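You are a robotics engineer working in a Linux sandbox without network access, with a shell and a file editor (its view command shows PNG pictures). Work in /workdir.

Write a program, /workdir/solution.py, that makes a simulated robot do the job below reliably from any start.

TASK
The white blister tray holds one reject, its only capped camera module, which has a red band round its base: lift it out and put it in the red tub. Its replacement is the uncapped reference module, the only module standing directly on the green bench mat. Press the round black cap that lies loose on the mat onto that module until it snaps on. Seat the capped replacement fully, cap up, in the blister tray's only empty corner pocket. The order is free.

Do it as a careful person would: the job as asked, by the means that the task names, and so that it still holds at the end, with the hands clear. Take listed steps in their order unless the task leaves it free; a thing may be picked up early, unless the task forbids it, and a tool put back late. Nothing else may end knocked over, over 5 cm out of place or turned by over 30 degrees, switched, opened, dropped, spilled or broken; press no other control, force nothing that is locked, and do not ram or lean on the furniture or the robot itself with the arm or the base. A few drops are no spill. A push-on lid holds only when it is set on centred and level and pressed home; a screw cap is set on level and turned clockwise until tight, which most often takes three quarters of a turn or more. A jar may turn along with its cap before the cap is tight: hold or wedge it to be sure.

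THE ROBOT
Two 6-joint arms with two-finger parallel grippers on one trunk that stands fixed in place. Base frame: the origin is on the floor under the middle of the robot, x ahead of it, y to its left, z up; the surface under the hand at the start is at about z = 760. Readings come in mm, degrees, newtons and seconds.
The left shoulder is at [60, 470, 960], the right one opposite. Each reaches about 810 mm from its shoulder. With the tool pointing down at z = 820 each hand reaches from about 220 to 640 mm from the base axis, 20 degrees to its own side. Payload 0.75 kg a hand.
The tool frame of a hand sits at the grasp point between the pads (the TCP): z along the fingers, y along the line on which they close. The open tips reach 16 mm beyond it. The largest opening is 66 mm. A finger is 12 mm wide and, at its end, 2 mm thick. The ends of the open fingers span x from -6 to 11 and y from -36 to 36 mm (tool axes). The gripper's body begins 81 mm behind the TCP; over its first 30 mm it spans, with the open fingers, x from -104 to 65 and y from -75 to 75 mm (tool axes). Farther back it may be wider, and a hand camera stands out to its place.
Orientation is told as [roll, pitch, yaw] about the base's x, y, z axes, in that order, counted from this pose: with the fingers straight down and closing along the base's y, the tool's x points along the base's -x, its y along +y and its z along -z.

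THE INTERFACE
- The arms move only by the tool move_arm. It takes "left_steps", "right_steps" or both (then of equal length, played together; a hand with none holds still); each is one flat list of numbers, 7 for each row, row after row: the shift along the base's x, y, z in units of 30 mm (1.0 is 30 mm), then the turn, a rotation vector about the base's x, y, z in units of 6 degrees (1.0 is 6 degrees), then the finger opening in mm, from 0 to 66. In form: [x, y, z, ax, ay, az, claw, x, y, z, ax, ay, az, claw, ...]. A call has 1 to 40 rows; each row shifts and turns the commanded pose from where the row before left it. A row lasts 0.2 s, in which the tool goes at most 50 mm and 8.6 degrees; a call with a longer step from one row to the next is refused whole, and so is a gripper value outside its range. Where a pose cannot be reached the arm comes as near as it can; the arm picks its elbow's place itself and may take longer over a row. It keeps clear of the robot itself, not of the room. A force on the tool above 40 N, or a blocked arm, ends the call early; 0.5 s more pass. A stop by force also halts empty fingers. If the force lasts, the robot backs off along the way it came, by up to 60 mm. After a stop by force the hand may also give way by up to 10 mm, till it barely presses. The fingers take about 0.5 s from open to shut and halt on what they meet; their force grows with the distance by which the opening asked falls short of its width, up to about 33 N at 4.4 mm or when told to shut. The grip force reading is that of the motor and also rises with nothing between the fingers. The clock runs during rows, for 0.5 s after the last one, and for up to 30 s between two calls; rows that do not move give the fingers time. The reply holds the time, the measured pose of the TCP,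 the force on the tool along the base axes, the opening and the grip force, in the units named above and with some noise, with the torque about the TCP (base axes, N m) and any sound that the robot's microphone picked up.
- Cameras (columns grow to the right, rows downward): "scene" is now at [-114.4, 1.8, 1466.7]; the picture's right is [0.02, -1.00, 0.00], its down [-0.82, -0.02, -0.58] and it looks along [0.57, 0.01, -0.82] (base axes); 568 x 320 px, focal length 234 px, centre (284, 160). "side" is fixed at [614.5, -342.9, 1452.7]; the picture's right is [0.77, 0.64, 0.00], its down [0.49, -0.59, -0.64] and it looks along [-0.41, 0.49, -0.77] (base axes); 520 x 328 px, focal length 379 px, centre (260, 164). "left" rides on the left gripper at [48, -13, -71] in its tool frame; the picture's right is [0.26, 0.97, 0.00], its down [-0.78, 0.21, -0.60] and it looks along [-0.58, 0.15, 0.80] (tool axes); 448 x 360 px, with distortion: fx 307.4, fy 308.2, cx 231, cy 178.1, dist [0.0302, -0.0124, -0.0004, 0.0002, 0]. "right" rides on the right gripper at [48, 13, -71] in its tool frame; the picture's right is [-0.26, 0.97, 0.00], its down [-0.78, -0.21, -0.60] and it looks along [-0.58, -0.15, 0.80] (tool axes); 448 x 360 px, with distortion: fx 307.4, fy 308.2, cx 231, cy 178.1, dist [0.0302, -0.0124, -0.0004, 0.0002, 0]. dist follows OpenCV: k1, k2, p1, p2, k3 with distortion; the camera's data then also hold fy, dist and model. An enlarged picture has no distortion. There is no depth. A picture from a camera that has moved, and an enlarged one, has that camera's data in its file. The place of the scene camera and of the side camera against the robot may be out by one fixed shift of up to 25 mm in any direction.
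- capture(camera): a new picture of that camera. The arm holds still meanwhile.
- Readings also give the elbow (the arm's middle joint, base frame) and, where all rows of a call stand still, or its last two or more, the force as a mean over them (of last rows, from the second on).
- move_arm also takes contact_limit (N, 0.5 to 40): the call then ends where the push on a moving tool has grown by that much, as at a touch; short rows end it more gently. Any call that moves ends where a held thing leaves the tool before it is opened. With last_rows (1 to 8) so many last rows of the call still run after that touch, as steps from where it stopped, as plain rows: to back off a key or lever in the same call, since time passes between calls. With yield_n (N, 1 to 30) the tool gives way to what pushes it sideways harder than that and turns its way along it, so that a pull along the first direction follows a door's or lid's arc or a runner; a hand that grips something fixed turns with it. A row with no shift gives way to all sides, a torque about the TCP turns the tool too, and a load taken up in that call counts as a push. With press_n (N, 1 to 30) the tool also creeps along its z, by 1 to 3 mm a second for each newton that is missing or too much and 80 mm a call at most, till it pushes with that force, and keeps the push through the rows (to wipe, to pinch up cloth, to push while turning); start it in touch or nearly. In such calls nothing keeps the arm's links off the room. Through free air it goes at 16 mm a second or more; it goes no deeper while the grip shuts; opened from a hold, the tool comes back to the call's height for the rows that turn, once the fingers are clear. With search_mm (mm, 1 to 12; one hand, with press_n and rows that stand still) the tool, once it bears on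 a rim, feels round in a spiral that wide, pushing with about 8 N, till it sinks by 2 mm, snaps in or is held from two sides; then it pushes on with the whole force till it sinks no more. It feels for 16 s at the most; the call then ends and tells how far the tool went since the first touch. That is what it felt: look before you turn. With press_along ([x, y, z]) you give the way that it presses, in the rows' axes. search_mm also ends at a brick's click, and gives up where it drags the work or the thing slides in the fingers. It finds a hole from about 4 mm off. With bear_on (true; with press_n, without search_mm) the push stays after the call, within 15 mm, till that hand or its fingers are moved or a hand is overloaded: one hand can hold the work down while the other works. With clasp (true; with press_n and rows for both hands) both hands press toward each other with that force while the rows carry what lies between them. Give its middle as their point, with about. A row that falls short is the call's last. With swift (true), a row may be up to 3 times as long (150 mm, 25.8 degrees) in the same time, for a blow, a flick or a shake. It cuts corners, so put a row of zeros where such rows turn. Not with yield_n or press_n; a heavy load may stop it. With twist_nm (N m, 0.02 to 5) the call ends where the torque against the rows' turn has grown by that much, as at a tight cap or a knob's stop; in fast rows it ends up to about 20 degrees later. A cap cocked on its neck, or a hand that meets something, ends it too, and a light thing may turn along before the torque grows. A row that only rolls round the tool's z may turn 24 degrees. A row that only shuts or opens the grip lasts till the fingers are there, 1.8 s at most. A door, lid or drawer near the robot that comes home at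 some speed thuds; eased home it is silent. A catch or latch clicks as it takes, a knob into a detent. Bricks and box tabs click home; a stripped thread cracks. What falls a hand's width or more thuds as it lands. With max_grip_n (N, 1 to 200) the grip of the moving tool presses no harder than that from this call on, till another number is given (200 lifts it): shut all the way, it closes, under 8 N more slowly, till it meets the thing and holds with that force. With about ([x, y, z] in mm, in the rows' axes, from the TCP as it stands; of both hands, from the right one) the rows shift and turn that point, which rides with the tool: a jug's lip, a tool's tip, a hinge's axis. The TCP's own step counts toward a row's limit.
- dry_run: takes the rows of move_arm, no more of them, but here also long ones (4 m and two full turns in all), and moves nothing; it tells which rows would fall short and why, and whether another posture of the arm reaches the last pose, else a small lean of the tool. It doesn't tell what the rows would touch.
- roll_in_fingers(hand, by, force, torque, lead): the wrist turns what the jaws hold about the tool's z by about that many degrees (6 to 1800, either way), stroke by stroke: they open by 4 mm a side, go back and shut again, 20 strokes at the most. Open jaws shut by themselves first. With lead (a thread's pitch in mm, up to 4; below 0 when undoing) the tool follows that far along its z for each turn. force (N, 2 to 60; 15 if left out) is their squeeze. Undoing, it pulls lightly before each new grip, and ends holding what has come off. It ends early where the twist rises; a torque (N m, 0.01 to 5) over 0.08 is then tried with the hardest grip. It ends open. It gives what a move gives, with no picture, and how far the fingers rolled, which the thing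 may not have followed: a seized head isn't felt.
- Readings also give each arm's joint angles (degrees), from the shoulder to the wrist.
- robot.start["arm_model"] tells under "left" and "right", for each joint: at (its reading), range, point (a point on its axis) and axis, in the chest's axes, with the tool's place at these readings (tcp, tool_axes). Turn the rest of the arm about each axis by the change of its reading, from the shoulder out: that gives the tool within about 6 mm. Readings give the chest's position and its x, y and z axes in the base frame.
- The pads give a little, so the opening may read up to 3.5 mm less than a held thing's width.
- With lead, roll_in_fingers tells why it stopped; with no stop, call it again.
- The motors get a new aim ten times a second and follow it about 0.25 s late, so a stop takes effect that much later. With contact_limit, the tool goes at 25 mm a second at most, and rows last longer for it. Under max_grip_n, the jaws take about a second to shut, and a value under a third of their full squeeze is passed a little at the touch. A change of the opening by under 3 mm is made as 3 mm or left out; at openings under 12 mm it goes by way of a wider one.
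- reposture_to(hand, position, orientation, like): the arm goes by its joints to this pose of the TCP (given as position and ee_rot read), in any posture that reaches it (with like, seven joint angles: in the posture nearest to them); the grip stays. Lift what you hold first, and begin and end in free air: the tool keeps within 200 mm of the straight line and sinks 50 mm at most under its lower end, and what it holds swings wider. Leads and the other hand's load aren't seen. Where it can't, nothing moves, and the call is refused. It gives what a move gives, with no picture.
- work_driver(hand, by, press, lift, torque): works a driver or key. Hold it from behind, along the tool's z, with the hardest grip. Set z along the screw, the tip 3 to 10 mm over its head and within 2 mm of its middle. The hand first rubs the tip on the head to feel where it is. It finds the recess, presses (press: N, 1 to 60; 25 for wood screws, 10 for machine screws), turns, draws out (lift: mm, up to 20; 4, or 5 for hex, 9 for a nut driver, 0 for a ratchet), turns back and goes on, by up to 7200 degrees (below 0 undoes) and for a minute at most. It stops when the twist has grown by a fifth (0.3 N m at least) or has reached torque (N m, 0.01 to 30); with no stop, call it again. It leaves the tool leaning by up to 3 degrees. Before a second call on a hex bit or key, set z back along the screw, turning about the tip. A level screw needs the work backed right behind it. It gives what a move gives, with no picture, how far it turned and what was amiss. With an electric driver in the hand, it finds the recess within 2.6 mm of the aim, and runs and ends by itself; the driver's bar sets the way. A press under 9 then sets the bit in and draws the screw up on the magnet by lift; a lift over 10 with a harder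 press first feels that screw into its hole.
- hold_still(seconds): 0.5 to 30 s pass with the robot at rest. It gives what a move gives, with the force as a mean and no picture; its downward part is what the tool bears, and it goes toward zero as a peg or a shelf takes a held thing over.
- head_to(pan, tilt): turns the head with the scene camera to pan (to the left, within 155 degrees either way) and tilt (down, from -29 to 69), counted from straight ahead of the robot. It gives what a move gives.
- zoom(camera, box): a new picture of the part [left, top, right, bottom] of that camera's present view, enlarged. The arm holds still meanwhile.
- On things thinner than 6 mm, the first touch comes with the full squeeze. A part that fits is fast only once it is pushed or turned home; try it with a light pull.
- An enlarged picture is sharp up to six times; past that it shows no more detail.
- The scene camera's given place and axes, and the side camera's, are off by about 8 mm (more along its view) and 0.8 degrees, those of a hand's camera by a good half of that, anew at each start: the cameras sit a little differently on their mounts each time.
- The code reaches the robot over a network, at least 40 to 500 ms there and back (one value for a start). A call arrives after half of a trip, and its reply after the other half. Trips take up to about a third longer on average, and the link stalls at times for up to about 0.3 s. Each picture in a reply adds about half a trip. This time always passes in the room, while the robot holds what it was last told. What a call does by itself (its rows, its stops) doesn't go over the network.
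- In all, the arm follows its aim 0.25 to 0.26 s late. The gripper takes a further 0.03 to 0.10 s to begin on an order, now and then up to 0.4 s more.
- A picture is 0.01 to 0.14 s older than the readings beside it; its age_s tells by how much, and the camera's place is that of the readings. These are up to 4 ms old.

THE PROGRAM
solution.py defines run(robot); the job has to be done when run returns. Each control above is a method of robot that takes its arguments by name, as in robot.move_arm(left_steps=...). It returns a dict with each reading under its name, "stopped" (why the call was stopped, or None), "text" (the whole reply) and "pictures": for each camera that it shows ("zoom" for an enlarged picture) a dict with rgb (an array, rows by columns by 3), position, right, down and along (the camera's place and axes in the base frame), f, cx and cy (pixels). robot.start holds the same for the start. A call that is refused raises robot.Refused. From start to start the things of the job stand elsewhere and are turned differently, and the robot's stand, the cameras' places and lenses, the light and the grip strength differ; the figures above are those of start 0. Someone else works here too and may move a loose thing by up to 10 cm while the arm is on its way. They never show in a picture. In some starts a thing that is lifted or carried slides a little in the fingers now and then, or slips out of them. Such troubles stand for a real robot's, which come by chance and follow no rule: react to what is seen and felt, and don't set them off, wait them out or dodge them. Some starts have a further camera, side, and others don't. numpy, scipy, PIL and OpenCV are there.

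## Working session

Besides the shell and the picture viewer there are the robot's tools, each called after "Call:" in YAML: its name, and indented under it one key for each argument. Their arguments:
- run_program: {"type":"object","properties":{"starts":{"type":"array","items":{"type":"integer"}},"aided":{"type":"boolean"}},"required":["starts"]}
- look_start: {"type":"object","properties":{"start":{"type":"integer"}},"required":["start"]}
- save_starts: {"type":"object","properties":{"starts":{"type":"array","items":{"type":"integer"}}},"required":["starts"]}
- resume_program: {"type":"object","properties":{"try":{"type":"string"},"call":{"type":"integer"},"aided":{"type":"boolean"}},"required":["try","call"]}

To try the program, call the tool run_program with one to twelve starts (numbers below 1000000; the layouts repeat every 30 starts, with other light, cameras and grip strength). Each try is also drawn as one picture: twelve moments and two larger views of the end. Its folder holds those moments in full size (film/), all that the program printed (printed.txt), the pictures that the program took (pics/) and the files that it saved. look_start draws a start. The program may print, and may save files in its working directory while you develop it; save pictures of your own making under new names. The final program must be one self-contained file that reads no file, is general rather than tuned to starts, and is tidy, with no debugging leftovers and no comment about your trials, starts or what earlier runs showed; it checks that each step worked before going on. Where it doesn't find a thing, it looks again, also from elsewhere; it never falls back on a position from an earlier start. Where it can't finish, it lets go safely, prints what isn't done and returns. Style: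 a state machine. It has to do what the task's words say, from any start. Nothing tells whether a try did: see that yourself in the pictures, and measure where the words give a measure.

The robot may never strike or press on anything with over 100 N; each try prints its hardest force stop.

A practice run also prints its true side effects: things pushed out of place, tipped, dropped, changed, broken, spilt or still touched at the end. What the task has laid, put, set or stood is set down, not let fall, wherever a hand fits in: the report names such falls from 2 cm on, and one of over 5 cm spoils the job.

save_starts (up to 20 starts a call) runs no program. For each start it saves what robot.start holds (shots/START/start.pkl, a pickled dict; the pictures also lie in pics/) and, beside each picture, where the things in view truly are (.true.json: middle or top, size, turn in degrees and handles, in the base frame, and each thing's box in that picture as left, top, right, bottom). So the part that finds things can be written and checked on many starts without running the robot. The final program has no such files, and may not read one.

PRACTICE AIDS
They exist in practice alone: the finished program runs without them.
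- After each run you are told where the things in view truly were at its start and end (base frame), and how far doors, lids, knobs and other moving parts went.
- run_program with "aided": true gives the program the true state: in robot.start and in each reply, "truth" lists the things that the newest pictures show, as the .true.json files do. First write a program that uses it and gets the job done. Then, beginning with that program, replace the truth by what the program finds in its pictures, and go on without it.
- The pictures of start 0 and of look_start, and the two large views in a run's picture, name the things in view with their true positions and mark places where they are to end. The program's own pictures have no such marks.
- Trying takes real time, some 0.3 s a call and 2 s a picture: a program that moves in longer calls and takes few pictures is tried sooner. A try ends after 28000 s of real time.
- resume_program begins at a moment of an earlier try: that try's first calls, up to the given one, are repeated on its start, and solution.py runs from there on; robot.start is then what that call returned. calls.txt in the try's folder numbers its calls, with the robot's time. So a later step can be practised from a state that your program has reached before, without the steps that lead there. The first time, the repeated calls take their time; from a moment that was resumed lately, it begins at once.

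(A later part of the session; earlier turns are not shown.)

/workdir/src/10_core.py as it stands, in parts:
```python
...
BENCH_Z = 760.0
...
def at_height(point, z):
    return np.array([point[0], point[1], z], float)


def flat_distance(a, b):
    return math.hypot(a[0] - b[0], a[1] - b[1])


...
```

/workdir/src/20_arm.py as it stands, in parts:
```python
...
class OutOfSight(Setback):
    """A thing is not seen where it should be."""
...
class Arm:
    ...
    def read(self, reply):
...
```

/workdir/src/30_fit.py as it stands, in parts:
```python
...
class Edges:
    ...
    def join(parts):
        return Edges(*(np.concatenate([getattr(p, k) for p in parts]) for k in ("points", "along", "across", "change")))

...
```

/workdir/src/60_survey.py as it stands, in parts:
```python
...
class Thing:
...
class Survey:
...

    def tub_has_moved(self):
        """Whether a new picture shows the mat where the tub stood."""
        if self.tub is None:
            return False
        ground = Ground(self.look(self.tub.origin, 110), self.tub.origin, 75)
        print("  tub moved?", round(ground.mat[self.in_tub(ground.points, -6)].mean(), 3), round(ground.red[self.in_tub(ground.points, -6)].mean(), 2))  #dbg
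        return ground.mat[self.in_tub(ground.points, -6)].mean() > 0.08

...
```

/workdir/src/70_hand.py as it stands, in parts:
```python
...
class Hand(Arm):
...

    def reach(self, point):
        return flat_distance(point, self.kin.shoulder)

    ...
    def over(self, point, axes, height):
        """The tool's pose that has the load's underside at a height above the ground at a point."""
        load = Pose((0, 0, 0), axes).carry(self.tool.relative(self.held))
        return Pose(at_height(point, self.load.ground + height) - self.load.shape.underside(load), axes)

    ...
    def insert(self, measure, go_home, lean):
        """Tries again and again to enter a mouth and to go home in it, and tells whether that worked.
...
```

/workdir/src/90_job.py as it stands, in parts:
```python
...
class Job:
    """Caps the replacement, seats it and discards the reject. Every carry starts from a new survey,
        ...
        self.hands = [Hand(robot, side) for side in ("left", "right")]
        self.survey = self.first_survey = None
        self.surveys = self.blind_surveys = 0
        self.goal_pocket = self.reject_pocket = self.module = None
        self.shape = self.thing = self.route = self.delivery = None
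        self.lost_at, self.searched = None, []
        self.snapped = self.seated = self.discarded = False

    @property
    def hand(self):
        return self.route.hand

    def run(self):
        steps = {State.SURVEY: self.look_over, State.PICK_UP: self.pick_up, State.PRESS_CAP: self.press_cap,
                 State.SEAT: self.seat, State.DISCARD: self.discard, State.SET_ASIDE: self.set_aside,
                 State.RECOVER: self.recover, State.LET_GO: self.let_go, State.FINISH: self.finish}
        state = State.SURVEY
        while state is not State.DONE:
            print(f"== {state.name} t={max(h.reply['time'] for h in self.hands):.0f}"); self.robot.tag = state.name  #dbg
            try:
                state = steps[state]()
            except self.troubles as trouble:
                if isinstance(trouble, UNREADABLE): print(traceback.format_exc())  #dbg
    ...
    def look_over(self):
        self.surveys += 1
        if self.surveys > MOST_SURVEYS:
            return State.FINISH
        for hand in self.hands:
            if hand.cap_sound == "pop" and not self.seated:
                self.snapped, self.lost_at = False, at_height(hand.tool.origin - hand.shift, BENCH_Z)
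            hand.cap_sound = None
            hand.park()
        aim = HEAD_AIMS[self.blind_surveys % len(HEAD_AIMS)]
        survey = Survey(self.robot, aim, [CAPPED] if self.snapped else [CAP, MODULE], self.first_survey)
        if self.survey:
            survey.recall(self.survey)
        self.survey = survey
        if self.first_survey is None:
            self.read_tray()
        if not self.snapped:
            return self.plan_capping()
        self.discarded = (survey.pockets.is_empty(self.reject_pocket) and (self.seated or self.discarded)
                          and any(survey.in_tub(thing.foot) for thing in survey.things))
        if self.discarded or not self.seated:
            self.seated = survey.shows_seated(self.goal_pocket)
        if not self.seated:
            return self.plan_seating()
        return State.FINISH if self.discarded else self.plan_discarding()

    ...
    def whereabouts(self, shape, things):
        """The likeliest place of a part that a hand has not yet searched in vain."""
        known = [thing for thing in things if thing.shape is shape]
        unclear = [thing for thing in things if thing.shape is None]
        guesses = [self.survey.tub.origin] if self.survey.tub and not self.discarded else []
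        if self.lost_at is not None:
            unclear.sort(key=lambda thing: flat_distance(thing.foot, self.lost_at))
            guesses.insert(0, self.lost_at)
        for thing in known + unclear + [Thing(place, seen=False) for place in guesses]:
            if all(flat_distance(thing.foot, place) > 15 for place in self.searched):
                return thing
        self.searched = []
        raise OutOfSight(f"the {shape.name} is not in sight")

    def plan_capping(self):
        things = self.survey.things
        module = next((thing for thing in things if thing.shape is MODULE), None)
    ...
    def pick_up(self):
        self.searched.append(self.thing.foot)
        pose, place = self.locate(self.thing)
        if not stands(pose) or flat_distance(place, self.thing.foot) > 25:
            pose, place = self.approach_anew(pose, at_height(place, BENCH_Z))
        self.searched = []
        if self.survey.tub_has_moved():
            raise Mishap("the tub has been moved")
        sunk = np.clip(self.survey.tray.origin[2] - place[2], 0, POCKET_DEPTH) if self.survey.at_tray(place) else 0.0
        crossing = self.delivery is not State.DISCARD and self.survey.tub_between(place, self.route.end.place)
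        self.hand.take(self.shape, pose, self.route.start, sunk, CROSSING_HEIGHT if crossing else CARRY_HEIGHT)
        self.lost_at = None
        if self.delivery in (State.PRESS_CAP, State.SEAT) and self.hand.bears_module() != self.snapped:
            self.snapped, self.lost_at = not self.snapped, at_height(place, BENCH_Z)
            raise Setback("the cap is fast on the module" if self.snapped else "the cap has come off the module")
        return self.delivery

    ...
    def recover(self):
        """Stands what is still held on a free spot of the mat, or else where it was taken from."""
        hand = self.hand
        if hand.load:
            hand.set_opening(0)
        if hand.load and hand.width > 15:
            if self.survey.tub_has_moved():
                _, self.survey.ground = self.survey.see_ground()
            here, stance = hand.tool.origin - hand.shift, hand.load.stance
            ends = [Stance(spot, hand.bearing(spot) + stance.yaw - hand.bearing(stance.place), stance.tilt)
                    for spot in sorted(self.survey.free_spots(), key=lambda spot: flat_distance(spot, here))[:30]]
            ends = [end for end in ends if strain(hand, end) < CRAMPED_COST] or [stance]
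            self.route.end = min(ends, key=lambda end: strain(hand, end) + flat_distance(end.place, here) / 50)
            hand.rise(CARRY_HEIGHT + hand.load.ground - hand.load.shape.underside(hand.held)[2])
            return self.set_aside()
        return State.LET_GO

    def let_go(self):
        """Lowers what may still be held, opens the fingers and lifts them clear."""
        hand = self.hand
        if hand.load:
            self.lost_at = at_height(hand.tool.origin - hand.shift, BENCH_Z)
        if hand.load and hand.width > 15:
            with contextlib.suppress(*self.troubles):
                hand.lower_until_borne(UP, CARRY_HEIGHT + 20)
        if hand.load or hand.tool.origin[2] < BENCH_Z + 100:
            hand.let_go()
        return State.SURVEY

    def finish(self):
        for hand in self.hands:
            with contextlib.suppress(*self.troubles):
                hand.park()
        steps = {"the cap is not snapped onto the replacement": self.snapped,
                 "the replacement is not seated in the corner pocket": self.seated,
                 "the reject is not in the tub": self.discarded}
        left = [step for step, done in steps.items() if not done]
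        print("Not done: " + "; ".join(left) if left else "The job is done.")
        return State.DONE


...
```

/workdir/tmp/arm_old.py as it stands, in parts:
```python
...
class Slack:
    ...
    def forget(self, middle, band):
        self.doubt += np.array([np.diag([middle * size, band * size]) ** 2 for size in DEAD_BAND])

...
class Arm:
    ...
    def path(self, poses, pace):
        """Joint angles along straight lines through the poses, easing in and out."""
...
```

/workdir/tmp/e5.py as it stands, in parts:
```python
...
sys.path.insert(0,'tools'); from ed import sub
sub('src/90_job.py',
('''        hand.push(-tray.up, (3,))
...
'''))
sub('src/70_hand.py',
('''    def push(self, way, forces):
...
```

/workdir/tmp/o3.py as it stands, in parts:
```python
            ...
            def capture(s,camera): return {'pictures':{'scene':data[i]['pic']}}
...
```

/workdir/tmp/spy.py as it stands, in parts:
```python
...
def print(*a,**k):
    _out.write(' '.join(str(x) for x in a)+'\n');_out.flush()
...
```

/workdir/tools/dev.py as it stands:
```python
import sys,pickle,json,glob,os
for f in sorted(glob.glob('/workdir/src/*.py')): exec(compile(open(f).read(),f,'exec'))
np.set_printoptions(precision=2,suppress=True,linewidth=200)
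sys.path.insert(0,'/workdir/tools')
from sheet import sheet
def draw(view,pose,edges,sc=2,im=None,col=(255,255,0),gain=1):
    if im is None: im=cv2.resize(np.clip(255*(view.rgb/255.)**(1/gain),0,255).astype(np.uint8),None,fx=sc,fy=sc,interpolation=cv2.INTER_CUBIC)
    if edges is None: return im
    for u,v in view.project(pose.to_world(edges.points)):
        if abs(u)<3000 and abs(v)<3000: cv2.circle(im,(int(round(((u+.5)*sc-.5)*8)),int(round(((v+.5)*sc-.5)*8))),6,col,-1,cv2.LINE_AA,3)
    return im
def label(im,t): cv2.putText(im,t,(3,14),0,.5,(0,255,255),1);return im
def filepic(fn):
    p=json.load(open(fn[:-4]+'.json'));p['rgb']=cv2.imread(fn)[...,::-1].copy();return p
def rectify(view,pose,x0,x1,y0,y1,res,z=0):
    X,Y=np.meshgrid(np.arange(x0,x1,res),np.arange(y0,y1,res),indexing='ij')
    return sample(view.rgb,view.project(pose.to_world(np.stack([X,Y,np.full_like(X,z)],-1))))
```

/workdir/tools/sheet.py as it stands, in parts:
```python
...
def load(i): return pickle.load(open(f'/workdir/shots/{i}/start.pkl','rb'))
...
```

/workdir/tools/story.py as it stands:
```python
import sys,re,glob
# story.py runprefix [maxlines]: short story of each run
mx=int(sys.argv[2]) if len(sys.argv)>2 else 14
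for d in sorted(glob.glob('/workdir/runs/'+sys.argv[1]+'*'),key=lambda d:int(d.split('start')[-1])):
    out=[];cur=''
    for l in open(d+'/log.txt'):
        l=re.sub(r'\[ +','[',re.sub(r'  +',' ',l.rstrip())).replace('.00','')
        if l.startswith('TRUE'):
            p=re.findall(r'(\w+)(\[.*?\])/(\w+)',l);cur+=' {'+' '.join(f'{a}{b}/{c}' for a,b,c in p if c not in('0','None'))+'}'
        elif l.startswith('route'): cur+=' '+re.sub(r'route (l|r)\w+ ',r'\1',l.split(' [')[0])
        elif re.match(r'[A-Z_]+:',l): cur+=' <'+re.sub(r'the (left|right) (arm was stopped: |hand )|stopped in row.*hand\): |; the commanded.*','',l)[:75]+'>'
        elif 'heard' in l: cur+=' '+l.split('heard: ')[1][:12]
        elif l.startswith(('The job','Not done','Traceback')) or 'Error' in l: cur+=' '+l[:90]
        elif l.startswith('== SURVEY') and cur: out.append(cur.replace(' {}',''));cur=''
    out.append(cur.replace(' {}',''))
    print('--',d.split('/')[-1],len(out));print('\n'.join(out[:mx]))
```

View /workdir/tmp/a.png

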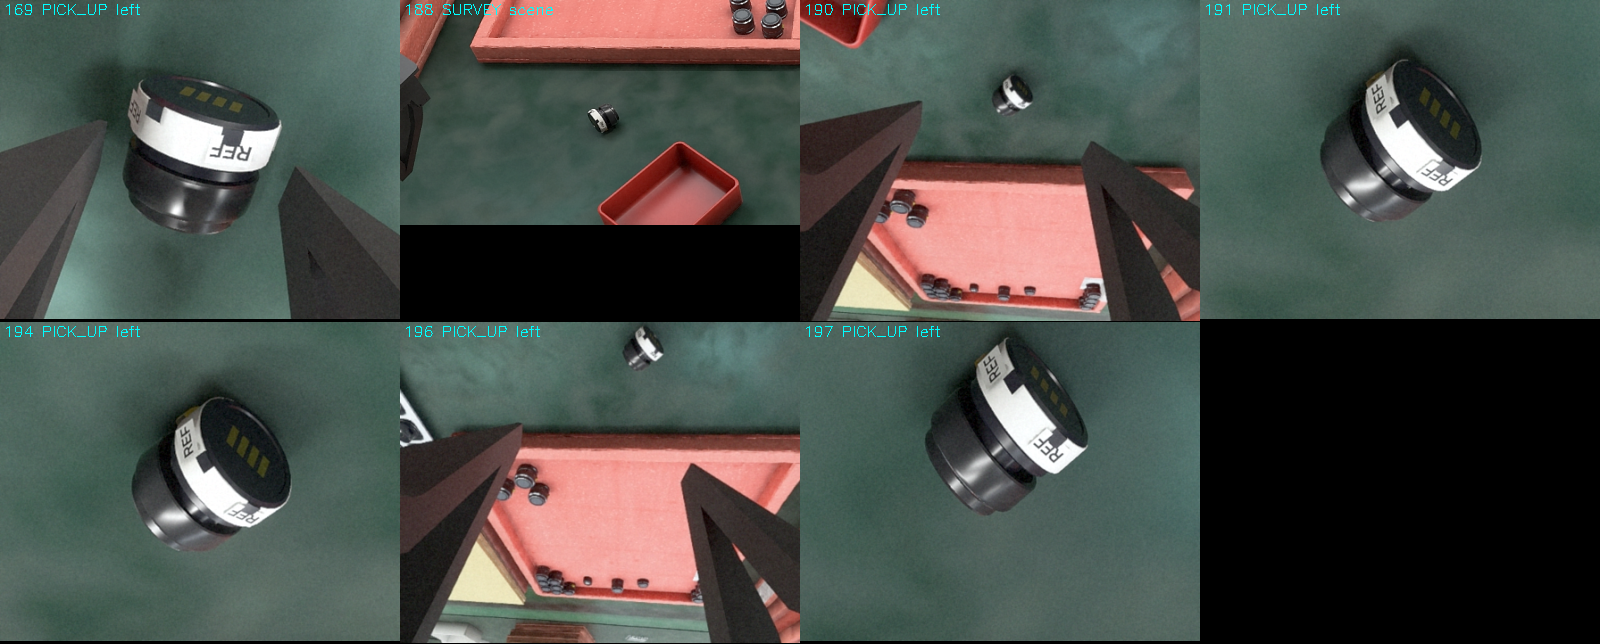

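```bash
cd /workdir && python3 - <<'E'
import glob,re
for f in sorted(glob.glob('runs/0[3-5]*/log.txt')):
    L=open(f).read().split('\n')
    for i,l in enumerate(L):
        if l.startswith('  roll'):
            prev=[x for x in L[max(0,i-12):i] if x.startswith('  lower')][-2:]
            nxt=next((x for x in L[i:] if x.startswith('TRUE')),'')
            pop=any('pop' in x for x in L[i:i+4])
            p=re.findall(r'(\w+)\[.*?\]/(\w+)',nxt)
            print(f.split('/')[1], l.split()[1], l.split('[')[-1].split()[0], 'POP' if pop else '', [ (x.split()[1], x.split()[-1][:-1]) for x in prev], ' '.join(a+b for a,b in p if b!='0'))
E
grep -l "heard: pop" runs/*/log.txt | wc -l; ls runs | wc -l; cat tmp/expS.py; cat tmp/expV.py
```

```text
031_start62 65 14.55  [('0.0', '6.10'), ('-0.3', '9.00')] 
031_start74 123 12.84  [('0.4', '10.90'), ('1.5', '13.20')] rou180
031_start74 123 14.37  [('0.3', '8.20'), ('0.7', '12.90')] 
031_start74 78 12.22  [('2.8', '7.80'), ('2.0', '9.30')] rou90 ref90
031_start74 93 10.51  [('2.2', '7.30'), ('0.1', '10.10')] rou90 ref90
031_start74 84 12.74  [('1.4', '7.70'), ('0.6', '10.10')] ref90
031_start74 92 9.59  [('1.5', '8.20'), ('0.2', '10.10')] rou90 ref90
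031_start74 84 11.74  [('1.0', '4.20'), ('0.2', '6.60')] ref90
031_start74 92 9.63  [('0.3', '7.50'), ('0.4', '9.90')] rou90 ref90
031_start74 85 11.76  [('5.2', '8.10'), ('1.1', '11.30')] ref90
031_start74 98 9.35  [('1.9', '6.90'), ('0.2', '9.60')] rou90 ref90
031_start74 86 10.60  [('1.0', '6.40'), ('0.8', '11.00')] ref90
031_start74 97 10.81  [('3.2', '3.00'), ('0.8', '6.80')] rou90 ref90
031_start74 86 9.79  [('1.1', '3.90'), ('0.1', '4.20')] ref90
031_start74 95 9.58  [('0.2', '7.60'), ('-0.1', '9.00')] rou90 ref90
031_start74 86 12.40  [('4.9', '5.30'), ('0.0', '9.00')] ref90
031_start74 87 10.55  [('1.2', '3.80'), ('0.1', '5.60')] rou106 ref90
032_start107 42 17.28  [('4.0', '6.00'), ('0.3', '10.50')] 
032_start107 67 15.17  [('1.0', '4.80'), ('0.2', '10.10')] rou90 ref90
032_start107 76 13.99  [('0.2', '5.80'), ('0.1', '9.10')] rou90 ref90
032_start107 35 17.50 POP [('4.8', '6.80'), ('0.3', '14.00')] 
032_start92 79 12.83  [('1.9', '7.70'), ('0.4', '7.10')] rou90 ref90
032_start92 75 12.22  [('3.3', '9.30'), ('1.2', '10.70')] rou90 ref90
032_start92 73 14.14  [('2.4', '4.70'), ('0.5', '7.40')] rou180
032_start92 161 19.82  [('0.2', '6.80'), ('1.5', '7.90')] rou180
032_start92 126 17.61  [('0.5', '11.10'), ('0.4', '12.70')] rou180 ref180
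032_start92 122 18.02  [('1.5', '9.50'), ('1.4', '12.90')] rou180 ref122
032_start99 41 17.17  [('0.9', '7.70'), ('0.2', '9.50')] 
033_start122 83 12.72  [('2.5', '4.50'), ('0.3', '7.10')] ref90
033_start122 82 12.76  [('2.2', '6.10'), ('0.4', '6.50')] ref90
033_start122 74 12.91  [('3.1', '5.10'), ('1.3', '7.90')] ref90
033_start122 91 12.42  [('4.3', '3.70'), ('0.3', '7.10')] ref90
033_start122 81 12.80  [('0.9', '7.90'), ('0.5', '10.00')] ref90
033_start122 82 12.74  [('1.7', '6.80'), ('0.0', '7.90')] ref90
033_start122 81 12.80  [('3.0', '5.20'), ('1.4', '7.70')] ref90
033_start122 82 12.75  [('3.9', '4.00'), ('1.0', '7.40')] ref90
033_start122 80 12.83  [('1.9', '6.70'), ('0.2', '8.70')] ref90
033_start122 82 12.77  [('2.1', '6.80'), ('0.2', '6.40')] ref90
033_start134 53 12.16  [('2.5', '9.70'), ('0.3', '11.30')] 
033_start134 126 18.67  [('1.0', '6.40'), ('0.9', '8.80')] rou90 ref90
033_start134 79 12.86  [('2.4', '9.10'), ('0.8', '8.40')] rou90 ref90
033_start134 70 12.93  [('0.4', '2.80'), ('-2.1', '3.80')] rou90 ref90
033_start134 92 12.49  [('6.1', '5.00'), ('0.1', '8.40')] rou90 ref90
033_start134 69 12.89  [('3.0', '5.80'), ('0.0', '7.10')] 
034_start127 42 17.36  [('1.6', '6.40'), ('0.4', '11.10')] 
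034_start128 57 15.23 POP [('2.7', '7.70'), ('0.3', '9.90')] rou84 ref84
034_start128 51 15.57  [('3.9', '6.80'), ('0.7', '9.70')] rou84 ref84
034_start128 52 16.46  [('4.0', '5.10'), ('1.5', '8.60')] 
034_start62 43 18.05  [('7.1', '4.30'), ('1.7', '7.40')] 
050_start181 42 17.25  [('3.6', '3.70'), ('0.3', '7.90')] 
051_start193 51 15.73 POP [('1.7', '8.90'), ('0.5', '11.80')] rou90 ref90
9
212
import os
_rng=np.random.default_rng(int.from_bytes(os.urandom(4),'little'))
_n=[0]
def _seat2(self):
    _n[0]+=1
    h=self.hand
    if _n[0]>3: h.set_down(self.route.start.place+h.shift,h.load.axes,True);return State.DONE
    sp=[s for s in self.survey.free_spots() if h.reach(s)<640 and -150<s[1]<260 and s[0]<540] or [self.route.start.place]
    p=sp[_rng.integers(len(sp))];axes,_=h.turned_to(Stance(p,h.bearing(p),self.route.start.tilt));p=p+h.shift
    print('drop at',p)
    try:
        h.go(h.over(p,axes,46),within=10)
        h.go(h.over(p,turn(yawed(h.bearing(p))[:,0]*_rng.choice([-1,1])*0.9+yawed(h.bearing(p))[:,1]*_rng.uniform(-.4,0))@axes,36),within=10)
    except OutOfReach: pass
    h.set_opening(45);h.rise(15);h.set_opening(0)
    raise Setback('INJECTED')
Job.seat=_seat2
MOST_SURVEYS=14
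_Job=Job.__init__
def _init(self,robot):
    print(list(robot.start))
    st=dict(robot.start);pics={}
    for s in('left','right'): pics[s]=robot.capture(camera=s)['pictures'][s]
    st['pictures']=pics;robot.start=st
    _Job(self,robot)
Job.__init__=_init
```

```bash
cd /workdir && cat src/20_arm.py; cat tools/build.py; cat tmp/spy.py
```

```text
# ---------------------------------------------------------------------------
# Arms
# ---------------------------------------------------------------------------

JOINTS = [0, 1, 3, 4, 5, 6]                                  # the six that move
DEAD_BAND = np.array([0.17, 1.05, 0.36, 0.06, 0.06, 0.06])  # degrees by which friction makes a joint trail
STIFFNESS = np.array([2.4, 2.4, 2.4, 0.8, 0.8, 0.4])        # N m for each degree
FULL_OPENING = 66.0


class Kinematics:
    def __init__(self, model, chest):
        self.home = np.array(model["at"])[JOINTS]
        self.low, self.high = np.array(model["range"])[JOINTS].T
        self.points = np.array(model["point"])[JOINTS] + chest
        self.axes = unit(np.array(model["axis"])[JOINTS])
        self.tcp = np.array(model["tcp"]) + chest
        u, _, v = np.linalg.svd(np.array(model["tool_axes"]).T)
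        self.tool = u @ v
        self.shoulder = self.points[1]

    def forward(self, q):
        """Pose of the tool and its Jacobian at the joint angles q."""
        rot, shift, axes, points = np.eye(3), np.zeros(3), [], []
        for axis, point, angle in zip(self.axes, self.points, np.radians(q - self.home)):
            axes.append(rot @ axis)
            points.append(rot @ point + shift)
            step = turn(axis * angle)
            shift = shift + rot @ (point - step @ point)
            rot = rot @ step
        tcp, axes = rot @ self.tcp + shift, np.array(axes)
        return Pose(tcp, rot @ self.tool), np.vstack([np.cross(axes, tcp - np.array(points)).T, axes.T])

    def inverse(self, goal, seed):
        """Joint angles near the seed for a pose, or None if it is out of reach."""
        q = np.array(seed, float)
        weight = np.array([1, 1, 1, 200, 200, 200.0])
        for _ in range(40):
            pose, jacobian = self.forward(q)
            miss = np.r_[goal.origin - pose.origin, turn_between(pose.axes, goal.axes)] * weight
            if np.abs(miss).max() < 0.005:
                return q
            jacobian = jacobian * weight[:, None]
            step = np.degrees(np.linalg.solve(jacobian.T @ jacobian + 4 * np.eye(6), jacobian.T @ miss))
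            q += step * min(1.0, 20 / np.abs(step).max())
        return None


class Setback(Exception):
    """A step went wrong; the job is looked over again."""


class OutOfSight(Setback):
    """A thing is not seen where it should be."""


class OutOfReach(Setback):
    """A move was not begun, since the arm cannot make it."""


class Mishap(Setback):
    """Something has happened that is no fault of the plan, as when a part slips or a thing is moved."""


class Arm:
    """One arm, moved so that its joints' friction is made up for."""

    def __init__(self, robot, side):
        self.robot, self.side = robot, side
        self.kin = Kinematics(robot.start["arm_model"][side], np.array(robot.start["chest position"]))
        self.opening = FULL_OPENING
        self.cap_sound = None       # the latest "snap" of a cap going on or "pop" of one coming off
        self.read(robot.start)
        self.command = self.q.copy()
        self.lens = View(robot.start["pictures"][side])
        self.mount = self.lens.pose.relative(self.tool)     # the tool as it is read, from the camera
        self.fingers = self.mount                           # the tool as it is seen

    def read(self, reply):
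        self.reply = reply
        turned = Rotation.from_euler("xyz", reply[self.side + "_ee_rot"], degrees=True).as_matrix()
        self.tool = Pose(reply[self.side + "_position"], turned @ UPSIDE_DOWN)
        self.width = reply[self.side + "_width"]
        for heard in re.findall(r"heard:.*\b(snap|pop)\b", reply.get("text", "")):
            self.cap_sound = heard
        self.force = np.array(reply.get(self.side + "_mean force", reply[self.side + "_force"]), float)
        angles = np.array(reply[self.side + "_joint angles"])[JOINTS]
        solved = self.kin.inverse(self.tool, angles)
        self.q = angles if solved is None else solved

    def solve(self, pose, seed):
        q = self.kin.inverse(pose, seed)
        if q is None:
            raise OutOfReach(f"the {self.side} arm cannot reach {np.round(pose.origin)}")
        return q

    def play(self, commands, **options):
        """Sends joint commands as rows of move_arm."""
        pose, rows = self.kin.forward(self.command)[0], []
        for q in commands:
            following = self.kin.forward(q)[0]
            shift, spin = following.origin - pose.origin, np.degrees(turn_between(pose.axes, following.axes))
            parts = int(max(np.linalg.norm(shift) / 48, np.linalg.norm(spin) / 8.2)) + 1
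            rows += [[*(shift / parts / 30), *(spin / parts / 6), self.opening]] * parts
            pose = following
        self.command = commands[-1]
        for first in range(0, len(rows), 40):
            steps = [float(x) for row in rows[first:first + 40] for x in row]
            self.read(self.robot.move_arm(**{self.side + "_steps": steps}, **options))
            if self.reply["stopped"]:
                self.command = self.q.copy()
                raise Mishap(f"the {self.side} arm was stopped: {self.reply['stopped']}")

    def travel(self, poses, pace):
        """Leads the joints along straight lines through the poses, at so many mm a row."""
        pose, q, commands = self.tool, self.q, []
        anchor, lead = q, np.clip(self.command - q, -DEAD_BAND, DEAD_BAND)
        for goal in poses:
            shift, spin = goal.origin - pose.origin, turn_between(pose.axes, goal.axes)
            count = int(max(np.linalg.norm(shift) / pace, np.degrees(np.linalg.norm(spin)) / 4.5)) + 1
            shares = np.arange(1, count + 1) / count
            if count > 2:
                shares = np.r_[0.4 / count, shares[:-1], 1 - 0.3 / count, 1.0]
            for share in shares:
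                q = self.solve(Pose(pose.origin + shift * share, turn(spin * share) @ pose.axes), q)
                moving = np.abs(q - anchor) > 0.08
                lead, anchor = np.where(moving, np.sign(q - anchor) * DEAD_BAND, lead), np.where(moving, q, anchor)
                commands.append(q + lead)
            pose = goal
        self.play(commands + commands[-1:])
        self.command = self.q + lead

    def go(self, *poses, within=4.0, pace=22.0):
        """Moves through the poses, and corrects until the last is reached within so many mm."""
        goal = poses[-1]
        self.travel(poses, pace)
        for _ in range(4):
            miss = np.linalg.norm(goal.origin - self.tool.origin)
            skew = math.degrees(np.linalg.norm(turn_between(self.tool.axes, goal.axes)))
            if miss < within and skew < 0.3 + within / 3:
                break
            if miss > 40:
                raise Setback(f"the {self.side} arm fell short of {np.round(goal.origin)}")
            self.travel([goal], pace)

    def advance(self, point, pace=5.0):
        """Goes on to a point without turning. It is exact while every joint keeps its way."""
        pose, shift = self.kin.forward(self.command)[0], point - self.tool.origin
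        count = max(1, int(np.linalg.norm(shift) / pace))
        commands = [self.solve(pose.moved(shift * (k + 1) / count), self.command) for k in range(count)]
        self.play(commands + commands[-1:])
        F = yawed(self.bearing(point)).T; print("    adv", self.side, F @ shift, F @ (self.tool.origin - point), round(self.reach(point)))  #dbg

    def sink(self, shift):
        """Goes on straight down by a few mm. The base joint and the elbow, which hardly have to
        move for that, are left without lead, or they would creep on."""
        lead = (self.command - self.q) * (0, 1, 0.15, 1, 1, 1)
        steps = [self.solve(self.tool.moved(shift * share), self.q) + lead for share in (0.0, 0.5, 1.0)]
        point = self.tool.origin + shift  #dbg
        self.play(steps + steps[-1:])
        F = yawed(self.bearing(point)).T; print("    snk", self.side, F @ shift, F @ (self.tool.origin - point), round(self.reach(point)))  #dbg

    def lean(self, rest, force):
        """The command that makes the tool push with a force, from a command that pushes with none."""
        jacobian = self.kin.forward(self.q)[1]
        return rest + (jacobian[:3].T @ force) / 1000 / STIFFNESS

    def set_opening(self, opening, **options):
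        self.opening = float(opening)
        self.play([self.command] * 3, **options)

    def camera_at(self, tool):
        return self.lens.placed(tool.carry(self.mount.relative(Pose((0, 0, 0)))))

    def look(self, point=None, radius=None):
        """A picture from the hand's camera, enlarged round a point if one is given."""
        if point is None:
            return View(self.robot.capture(camera=self.side)["pictures"][self.side])
        box = self.camera_at(self.tool).box_round(point, radius)
        return View(self.robot.zoom(camera=self.side, box=box)["pictures"]["zoom"])
import sys,glob,re
final=sys.argv[1:]==['final']
parts=sorted(glob.glob('/workdir/src/*.py'))+([] if final else sys.argv[1:])
s=''.join(open(f).read() if i==0 else '\n\n'+open(f).read().lstrip('\n') for i,f in enumerate(parts))
if final: s=''.join(l for l in s.splitlines(True) if not l.rstrip().endswith('#dbg'))
open('/workdir/solution.py','w').write(s)
compile(s,'solution.py','exec')
import pickle,traceback,time
np.set_printoptions(precision=2,suppress=True,linewidth=200,sign=' ',floatmode='fixed')
_out=open('log.txt','w')
def print(*a,**k):
    _out.write(' '.join(str(x) for x in a)+'\n');_out.flush()
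class Spy:
    def __init__(s,robot): s.r=robot;s.start=robot.start;s.T={};s.log=[];s.tag='';s.n=0;s.note(robot.start);s.Refused=robot.Refused
    def note(s,rep):
        tr=rep.get('truth') or []
        if isinstance(tr,dict): tr=tr['things']
        s.truth=tr
        for t in tr:
            n=t['name'];c=t.get('centre',t.get('top'))
            if n=='round cap' and (c[0]>590 or any(u['name'].startswith('red-') and np.linalg.norm(np.subtract(u['centre'],c))<9 for u in tr)): continue
            if n!='camera module': s.T[n]=np.array(c);s.T[n+' tilt']=t.get('tilt')
    def rel(s,a='reference module',b='round cap'):
        if a in s.T and b in s.T: return f"T{(s.T[b]-s.T[a]).astype(int)} {s.T[a+' tilt']} {s.T[b+' tilt']}"
        return ''
    def __getattr__(s,name):
        def f(**k):
            s.n+=1
            rep=getattr(s.r,name)(**k);s.note(rep)
            for c,p in rep.get('pictures',{}).items(): s.log.append(dict(tag=f"{s.tag} {k.get('camera')}",pic=p,truth=s.truth,n=s.n))
            for l in rep['text'].split('\n'):
                if l.startswith('heard'): print('   !!',s.n,l)
            if rep.get('stopped'): print('   !! stopped',s.n,rep['stopped'])
            return rep
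        return f
    def save(s): pickle.dump((None,s.T,s.log),open('data.pkl','wb'))
def run(robot):
    robot=Spy(robot)
    try: Job(robot).run()
    except Exception: print(traceback.format_exc())
    finally: print('calls',robot.n,'pics',len(robot.log),'cpu',round(time.process_time()));robot.save()
_lo=Job.look_over
def _look_over(self):
    try: return _lo(self)
    finally:
        T=self.robot.T
        print('TRUE',*[f"{k[:3]}{T[k].astype(int)}/{T[k+' tilt']}" for k in ('round cap','reference module','red-banded reject module','reject tub') if k in T])
Job.look_over=_look_over
_sp=Hand.spot_tray
def _spot(self,view,tray,place):
    g=tray.moved(self.shift);self.robot.log[-1]['tray']=(np.packbits(view.hidden>0),g.origin,g.axes)
    return _sp(self,view,tray,place)
Hand.spot_tray=_spot
```

```bash
cd /workdir && python3 - <<'E'
import sys
sys.path.insert(0,'tools'); from ed import sub
sub('src/90_job.py',
("""                self.snapped, self.lost_at = False, at_height(hand.tool.origin - hand.shift, BENCH_Z)
            hand.cap_sound = None
""","""                self.snapped, self.lost_at = False, hand.place
                self.module = Thing(hand.place)
            hand.cap_sound = None
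"""),
("""        self.searched = []
        raise OutOfSight(f"the {shape.name} is not in sight")
""","""        self.searched = []
        if self.lost_at is not None and not self.seated and not any(thing.shape for thing in things):
            self.snapped = not self.snapped     # the cap may be half on, or may have come off in a fall
        raise OutOfSight(f"the {shape.name} is not in sight")
"""),
("""        self.lost_at = None
        if self.delivery in""","""        self.survey.forget(self.thing.foot)
        self.lost_at = None
        if self.delivery in"""),
("""            self.lost_at = at_height(hand.tool.origin - hand.shift, BENCH_Z)
        if hand.load and""","""            self.lost_at = hand.place
        if hand.load and"""),
("""            here, stance = hand.tool.origin - hand.shift, hand.load.stance
""","""            here, stance = hand.place, hand.load.stance
"""),
("""        steps = {"the cap is not snapped onto the replacement": self.snapped,
""","""        capped = self.seated or (self.snapped and self.lost_at is None)
        steps = {"the cap is not known to be on the replacement": capped,
"""))
sub('src/70_hand.py',
("""    def reach(self, point):
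""","""    @property
    def place(self):
        \"\"\"The place of the survey that the tool is over.\"\"\"
        return at_height(self.tool.origin - self.shift, BENCH_Z)

    def reach(self, point):
"""))
sub('src/60_survey.py',
("""    def tub_has_moved(self):
""","""    def forget(self, place):
        self.things = [thing for thing in self.things if flat_distance(thing.foot, place) > 15]

    def tub_has_moved(self):
"""))
E
cat > tmp/expX.py <<'E'
_Job=Job.__init__
def _init(self,robot):
    st=dict(robot.start);pics={}
    for s in('left','right'): pics[s]=robot.capture(camera=s)['pictures'][s]
    st['pictures']=pics;robot.start=st
    _Job(self,robot)
    self.hands[0].cap_sound='pop'
Job.__init__=_init
E
python3 tools/build.py tmp/expX.py tmp/spy.py; sed -n 176,190p runs/051_start193/calls.txt | cut -c1-150
```

```text
176 265.0 s move_arm
177 266.6 s move_arm
178 268.2 s move_arm
179 269.6 s move_arm
180 271.8 s move_arm
181 273.4 s move_arm
182 275.9 s move_arm
183 279.3 s move_arm
184 280.6 s head_to
185 280.8 s capture
186 281.4 s zoom
187 282.3 s zoom
188 283.0 s zoom
189 288.2 s move_arm
190 288.4 s capture
```

Call:
resume_program:
  try: "051_start193"
  call: 182
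  aided: true

```text
start 193: the program ran to its end; ended at 805 s after 285 calls; force stops 0; side effects: none; picture: runs/052_start193/film.png
truly, at the start (base frame, mm): red-banded reject module middle [382.0, -3.0, 771.0], turned -90.0 degrees; reject tub middle [307.0, 215.0, 777.0], turned -131.0 degrees; reference module middle [474.0, 231.0, 770.0], turned 85.0 degrees; fourth end pocket top [382.0, 64.0, 761.0], turned 90.0 degrees; round cap middle [382.0, -3.0, 778.0], turned -90.0 degrees; camera module middle [382.0, -70.0, 771.0], turned 90.0 degrees; camera module middle [381.0, -105.0, 771.0], turned 89.0 degrees; camera module middle [416.0, -71.0, 771.0], turned 88.0 degrees; camera module middle [416.0, -104.0, 771.0], turned 85.0 degrees; camera module middle [449.0, -37.0, 771.0], turned 98.0 degrees; camera module middle [450.0, -71.0, 771.0], turned 93.0 degrees; camera module middle [450.0, -4.0, 771.0], turned 88.0 degrees; round cap middle [420.0, 280.0, 766.0], turned -90.0 degrees; camera module middle [450.0, -105.0, 771.0], turned 97.0 degrees; camera module middle [450.0, 30.0, 771.0], turned 90.0 degrees; camera module middle [483.0, -37.0, 771.0], turned 98.0 degrees
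truly, at the end (base frame, mm): red-banded reject module middle [346.0, 219.0, 774.0], turned -107.0 degrees; reject tub middle [350.0, 222.0, 777.0], turned -128.0 degrees; reference module middle [384.0, 61.0, 771.0], turned 56.0 degrees; fourth end pocket top [383.0, 63.0, 761.0], turned 90.0 degrees; round cap middle [346.0, 219.0, 781.0], turned -107.0 degrees; camera module middle [383.0, -106.0, 771.0], turned 89.0 degrees; camera module middle [417.0, -106.0, 771.0], turned 86.0 degrees; round cap middle [384.0, 61.0, 778.0], turned -138.0 degrees; camera module middle [383.0, -72.0, 771.0], turned 90.0 degrees; camera module middle [451.0, -106.0, 771.0], turned 97.0 degrees; camera module middle [417.0, -72.0, 771.0], turned 88.0 degrees; round cap middle [592.0, -466.0, 770.0], turned -90.0 degrees; cap tub middle [600.0, -485.0, 785.0], turned -90.0 degrees; camera module middle [485.0, -106.0, 771.0], turned 86.0 degrees; round cap middle [594.0, -500.0, 770.0], turned -90.0 degrees; camera module middle [450.0, 63.0, 771.0], turned 91.0 degrees
```

```bash
cd /workdir && python3 tools/story.py 052 20
```

```text
-- 052_start193 10
 l0.0 PRESS_CAP {rou[473 314 772]/90 ref[467 321 772]/90} <PICK_UP: does not see the loose cap>
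 l22.7 PRESS_CAP {rou[473 314 772]/90 ref[467 321 772]/90} <PICK_UP: does not see the loose cap>
 l14.1 PRESS_CAP {rou[473 314 772]/90 ref[467 321 772]/90} <PICK_UP: does not see the loose cap>
 {rou[473 314 772]/90 ref[467 321 772]/90} <SURVEY: the loose cap is not in sight>
 l2.6 SEAT {rou[473 314 772]/90 ref[467 321 772]/90} l8.9 SET_ASIDE
 l0.1 SEAT <PICK_UP: the cap has come off the module>
 l2.4 PRESS_CAP snap
 l2.3 SEAT
 l3.7 DISCARD
 The job is done.
```

```bash
cd /workdir && python3 tools/build.py final && cp solution.py tmp/final_053.py && rm -rf src_bak_053 && cp -r src src_bak_053 && wc -l solution.py && awk 'length>120' solution.py | wc -l && grep -n "dbg\|open(\|truth\|pickle\|traceback\|print(" solution.py; python3 -m pyflakes solution.py 2>&1 | head; sed -n 1,40p solution.py; ls runs | sed 's/.*start//' | sort -n | uniq | tr '\n' ' '; cat tmp/v2.py
```

```text
2032 solution.py
0
1759:                print(f"{state.name}: {trouble}")
1949:            print("PRESS_CAP: the cap was not heard to snap on")
2027:        print("Not done: " + "; ".join(left) if left else "The job is done.")
python3.13: No module named pyflakes
"""Caps the reference module, seats it in the blister tray and puts the reject in the red tub.

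The job is a state machine (class Job, at the end). The head camera surveys the bench before each
carry, which also checks the carry before. The fine work is steered by the camera on the hand: edge
models of the fingers, the parts and the tray are fitted to its pictures, so that the errors of the
arm's readings drop out. After any setback the hand sets down what it holds and the job is looked
over again.
"""

import contextlib
import copy
import enum
import itertools
import math
import re
from dataclasses import dataclass

import cv2
import numpy as np
from scipy import ndimage
from scipy.spatial.transform import Rotation

# ---------------------------------------------------------------------------
# Geometry (mm, degrees, base frame)
# ---------------------------------------------------------------------------

UP = np.array([0.0, 0.0, 1.0])
BENCH_Z = 760.0
UPSIDE_DOWN = np.diag([-1.0, 1.0, -1.0])    # the axes of a tool that points straight down


def unit(v):
    return v / np.linalg.norm(v, axis=-1, keepdims=True)


def turn(rotvec):
    """Rotation matrix of a rotation vector in radians."""
    return cv2.Rodrigues(np.asarray(rotvec, float))[0]


0 1 2 3 4 5 6 7 8 9 10 11 12 13 14 15 16 17 18 19 20 21 22 23 24 25 26 27 28 29 30 31 32 33 34 35 36 37 38 39 40 41 42 43 44 45 46 47 48 49 60 62 65 69 71 74 92 96 99 101 104 107 122 127 128 130 134 135 150 151 152 153 154 155 156 157 158 159 160 161 162 163 164 165 166 167 168 169 170 171 172 173 174 175 176 177 178 179 180 181 182 183 184 185 186 187 188 189 190 191 192 193 194 exec(open('/workdir/tools/dev.py').read())
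ims=[]
for run in sys.argv[1:]:
    fs=sorted(glob.glob(f'runs/{run}/pics/*_zoom.png'))
    last=sorted(glob.glob(f'runs/{run}/pics/*_scene.png'))[-1]
    fs=[f for f in fs if f>last]
    for f in (fs[1],fs[-1]):
        p=filepic(f);im=np.clip(255*(p['rgb']/255.)**0.75,0,255).astype(np.uint8)
        im=cv2.resize(im,(420,int(420*im.shape[0]/im.shape[1])),interpolation=cv2.INTER_AREA)[:240]
        ims.append(label(np.pad(im,((0,240-im.shape[0]),(0,0),(0,0))),run))
sheet(ims,4,'tmp/a.png')
```

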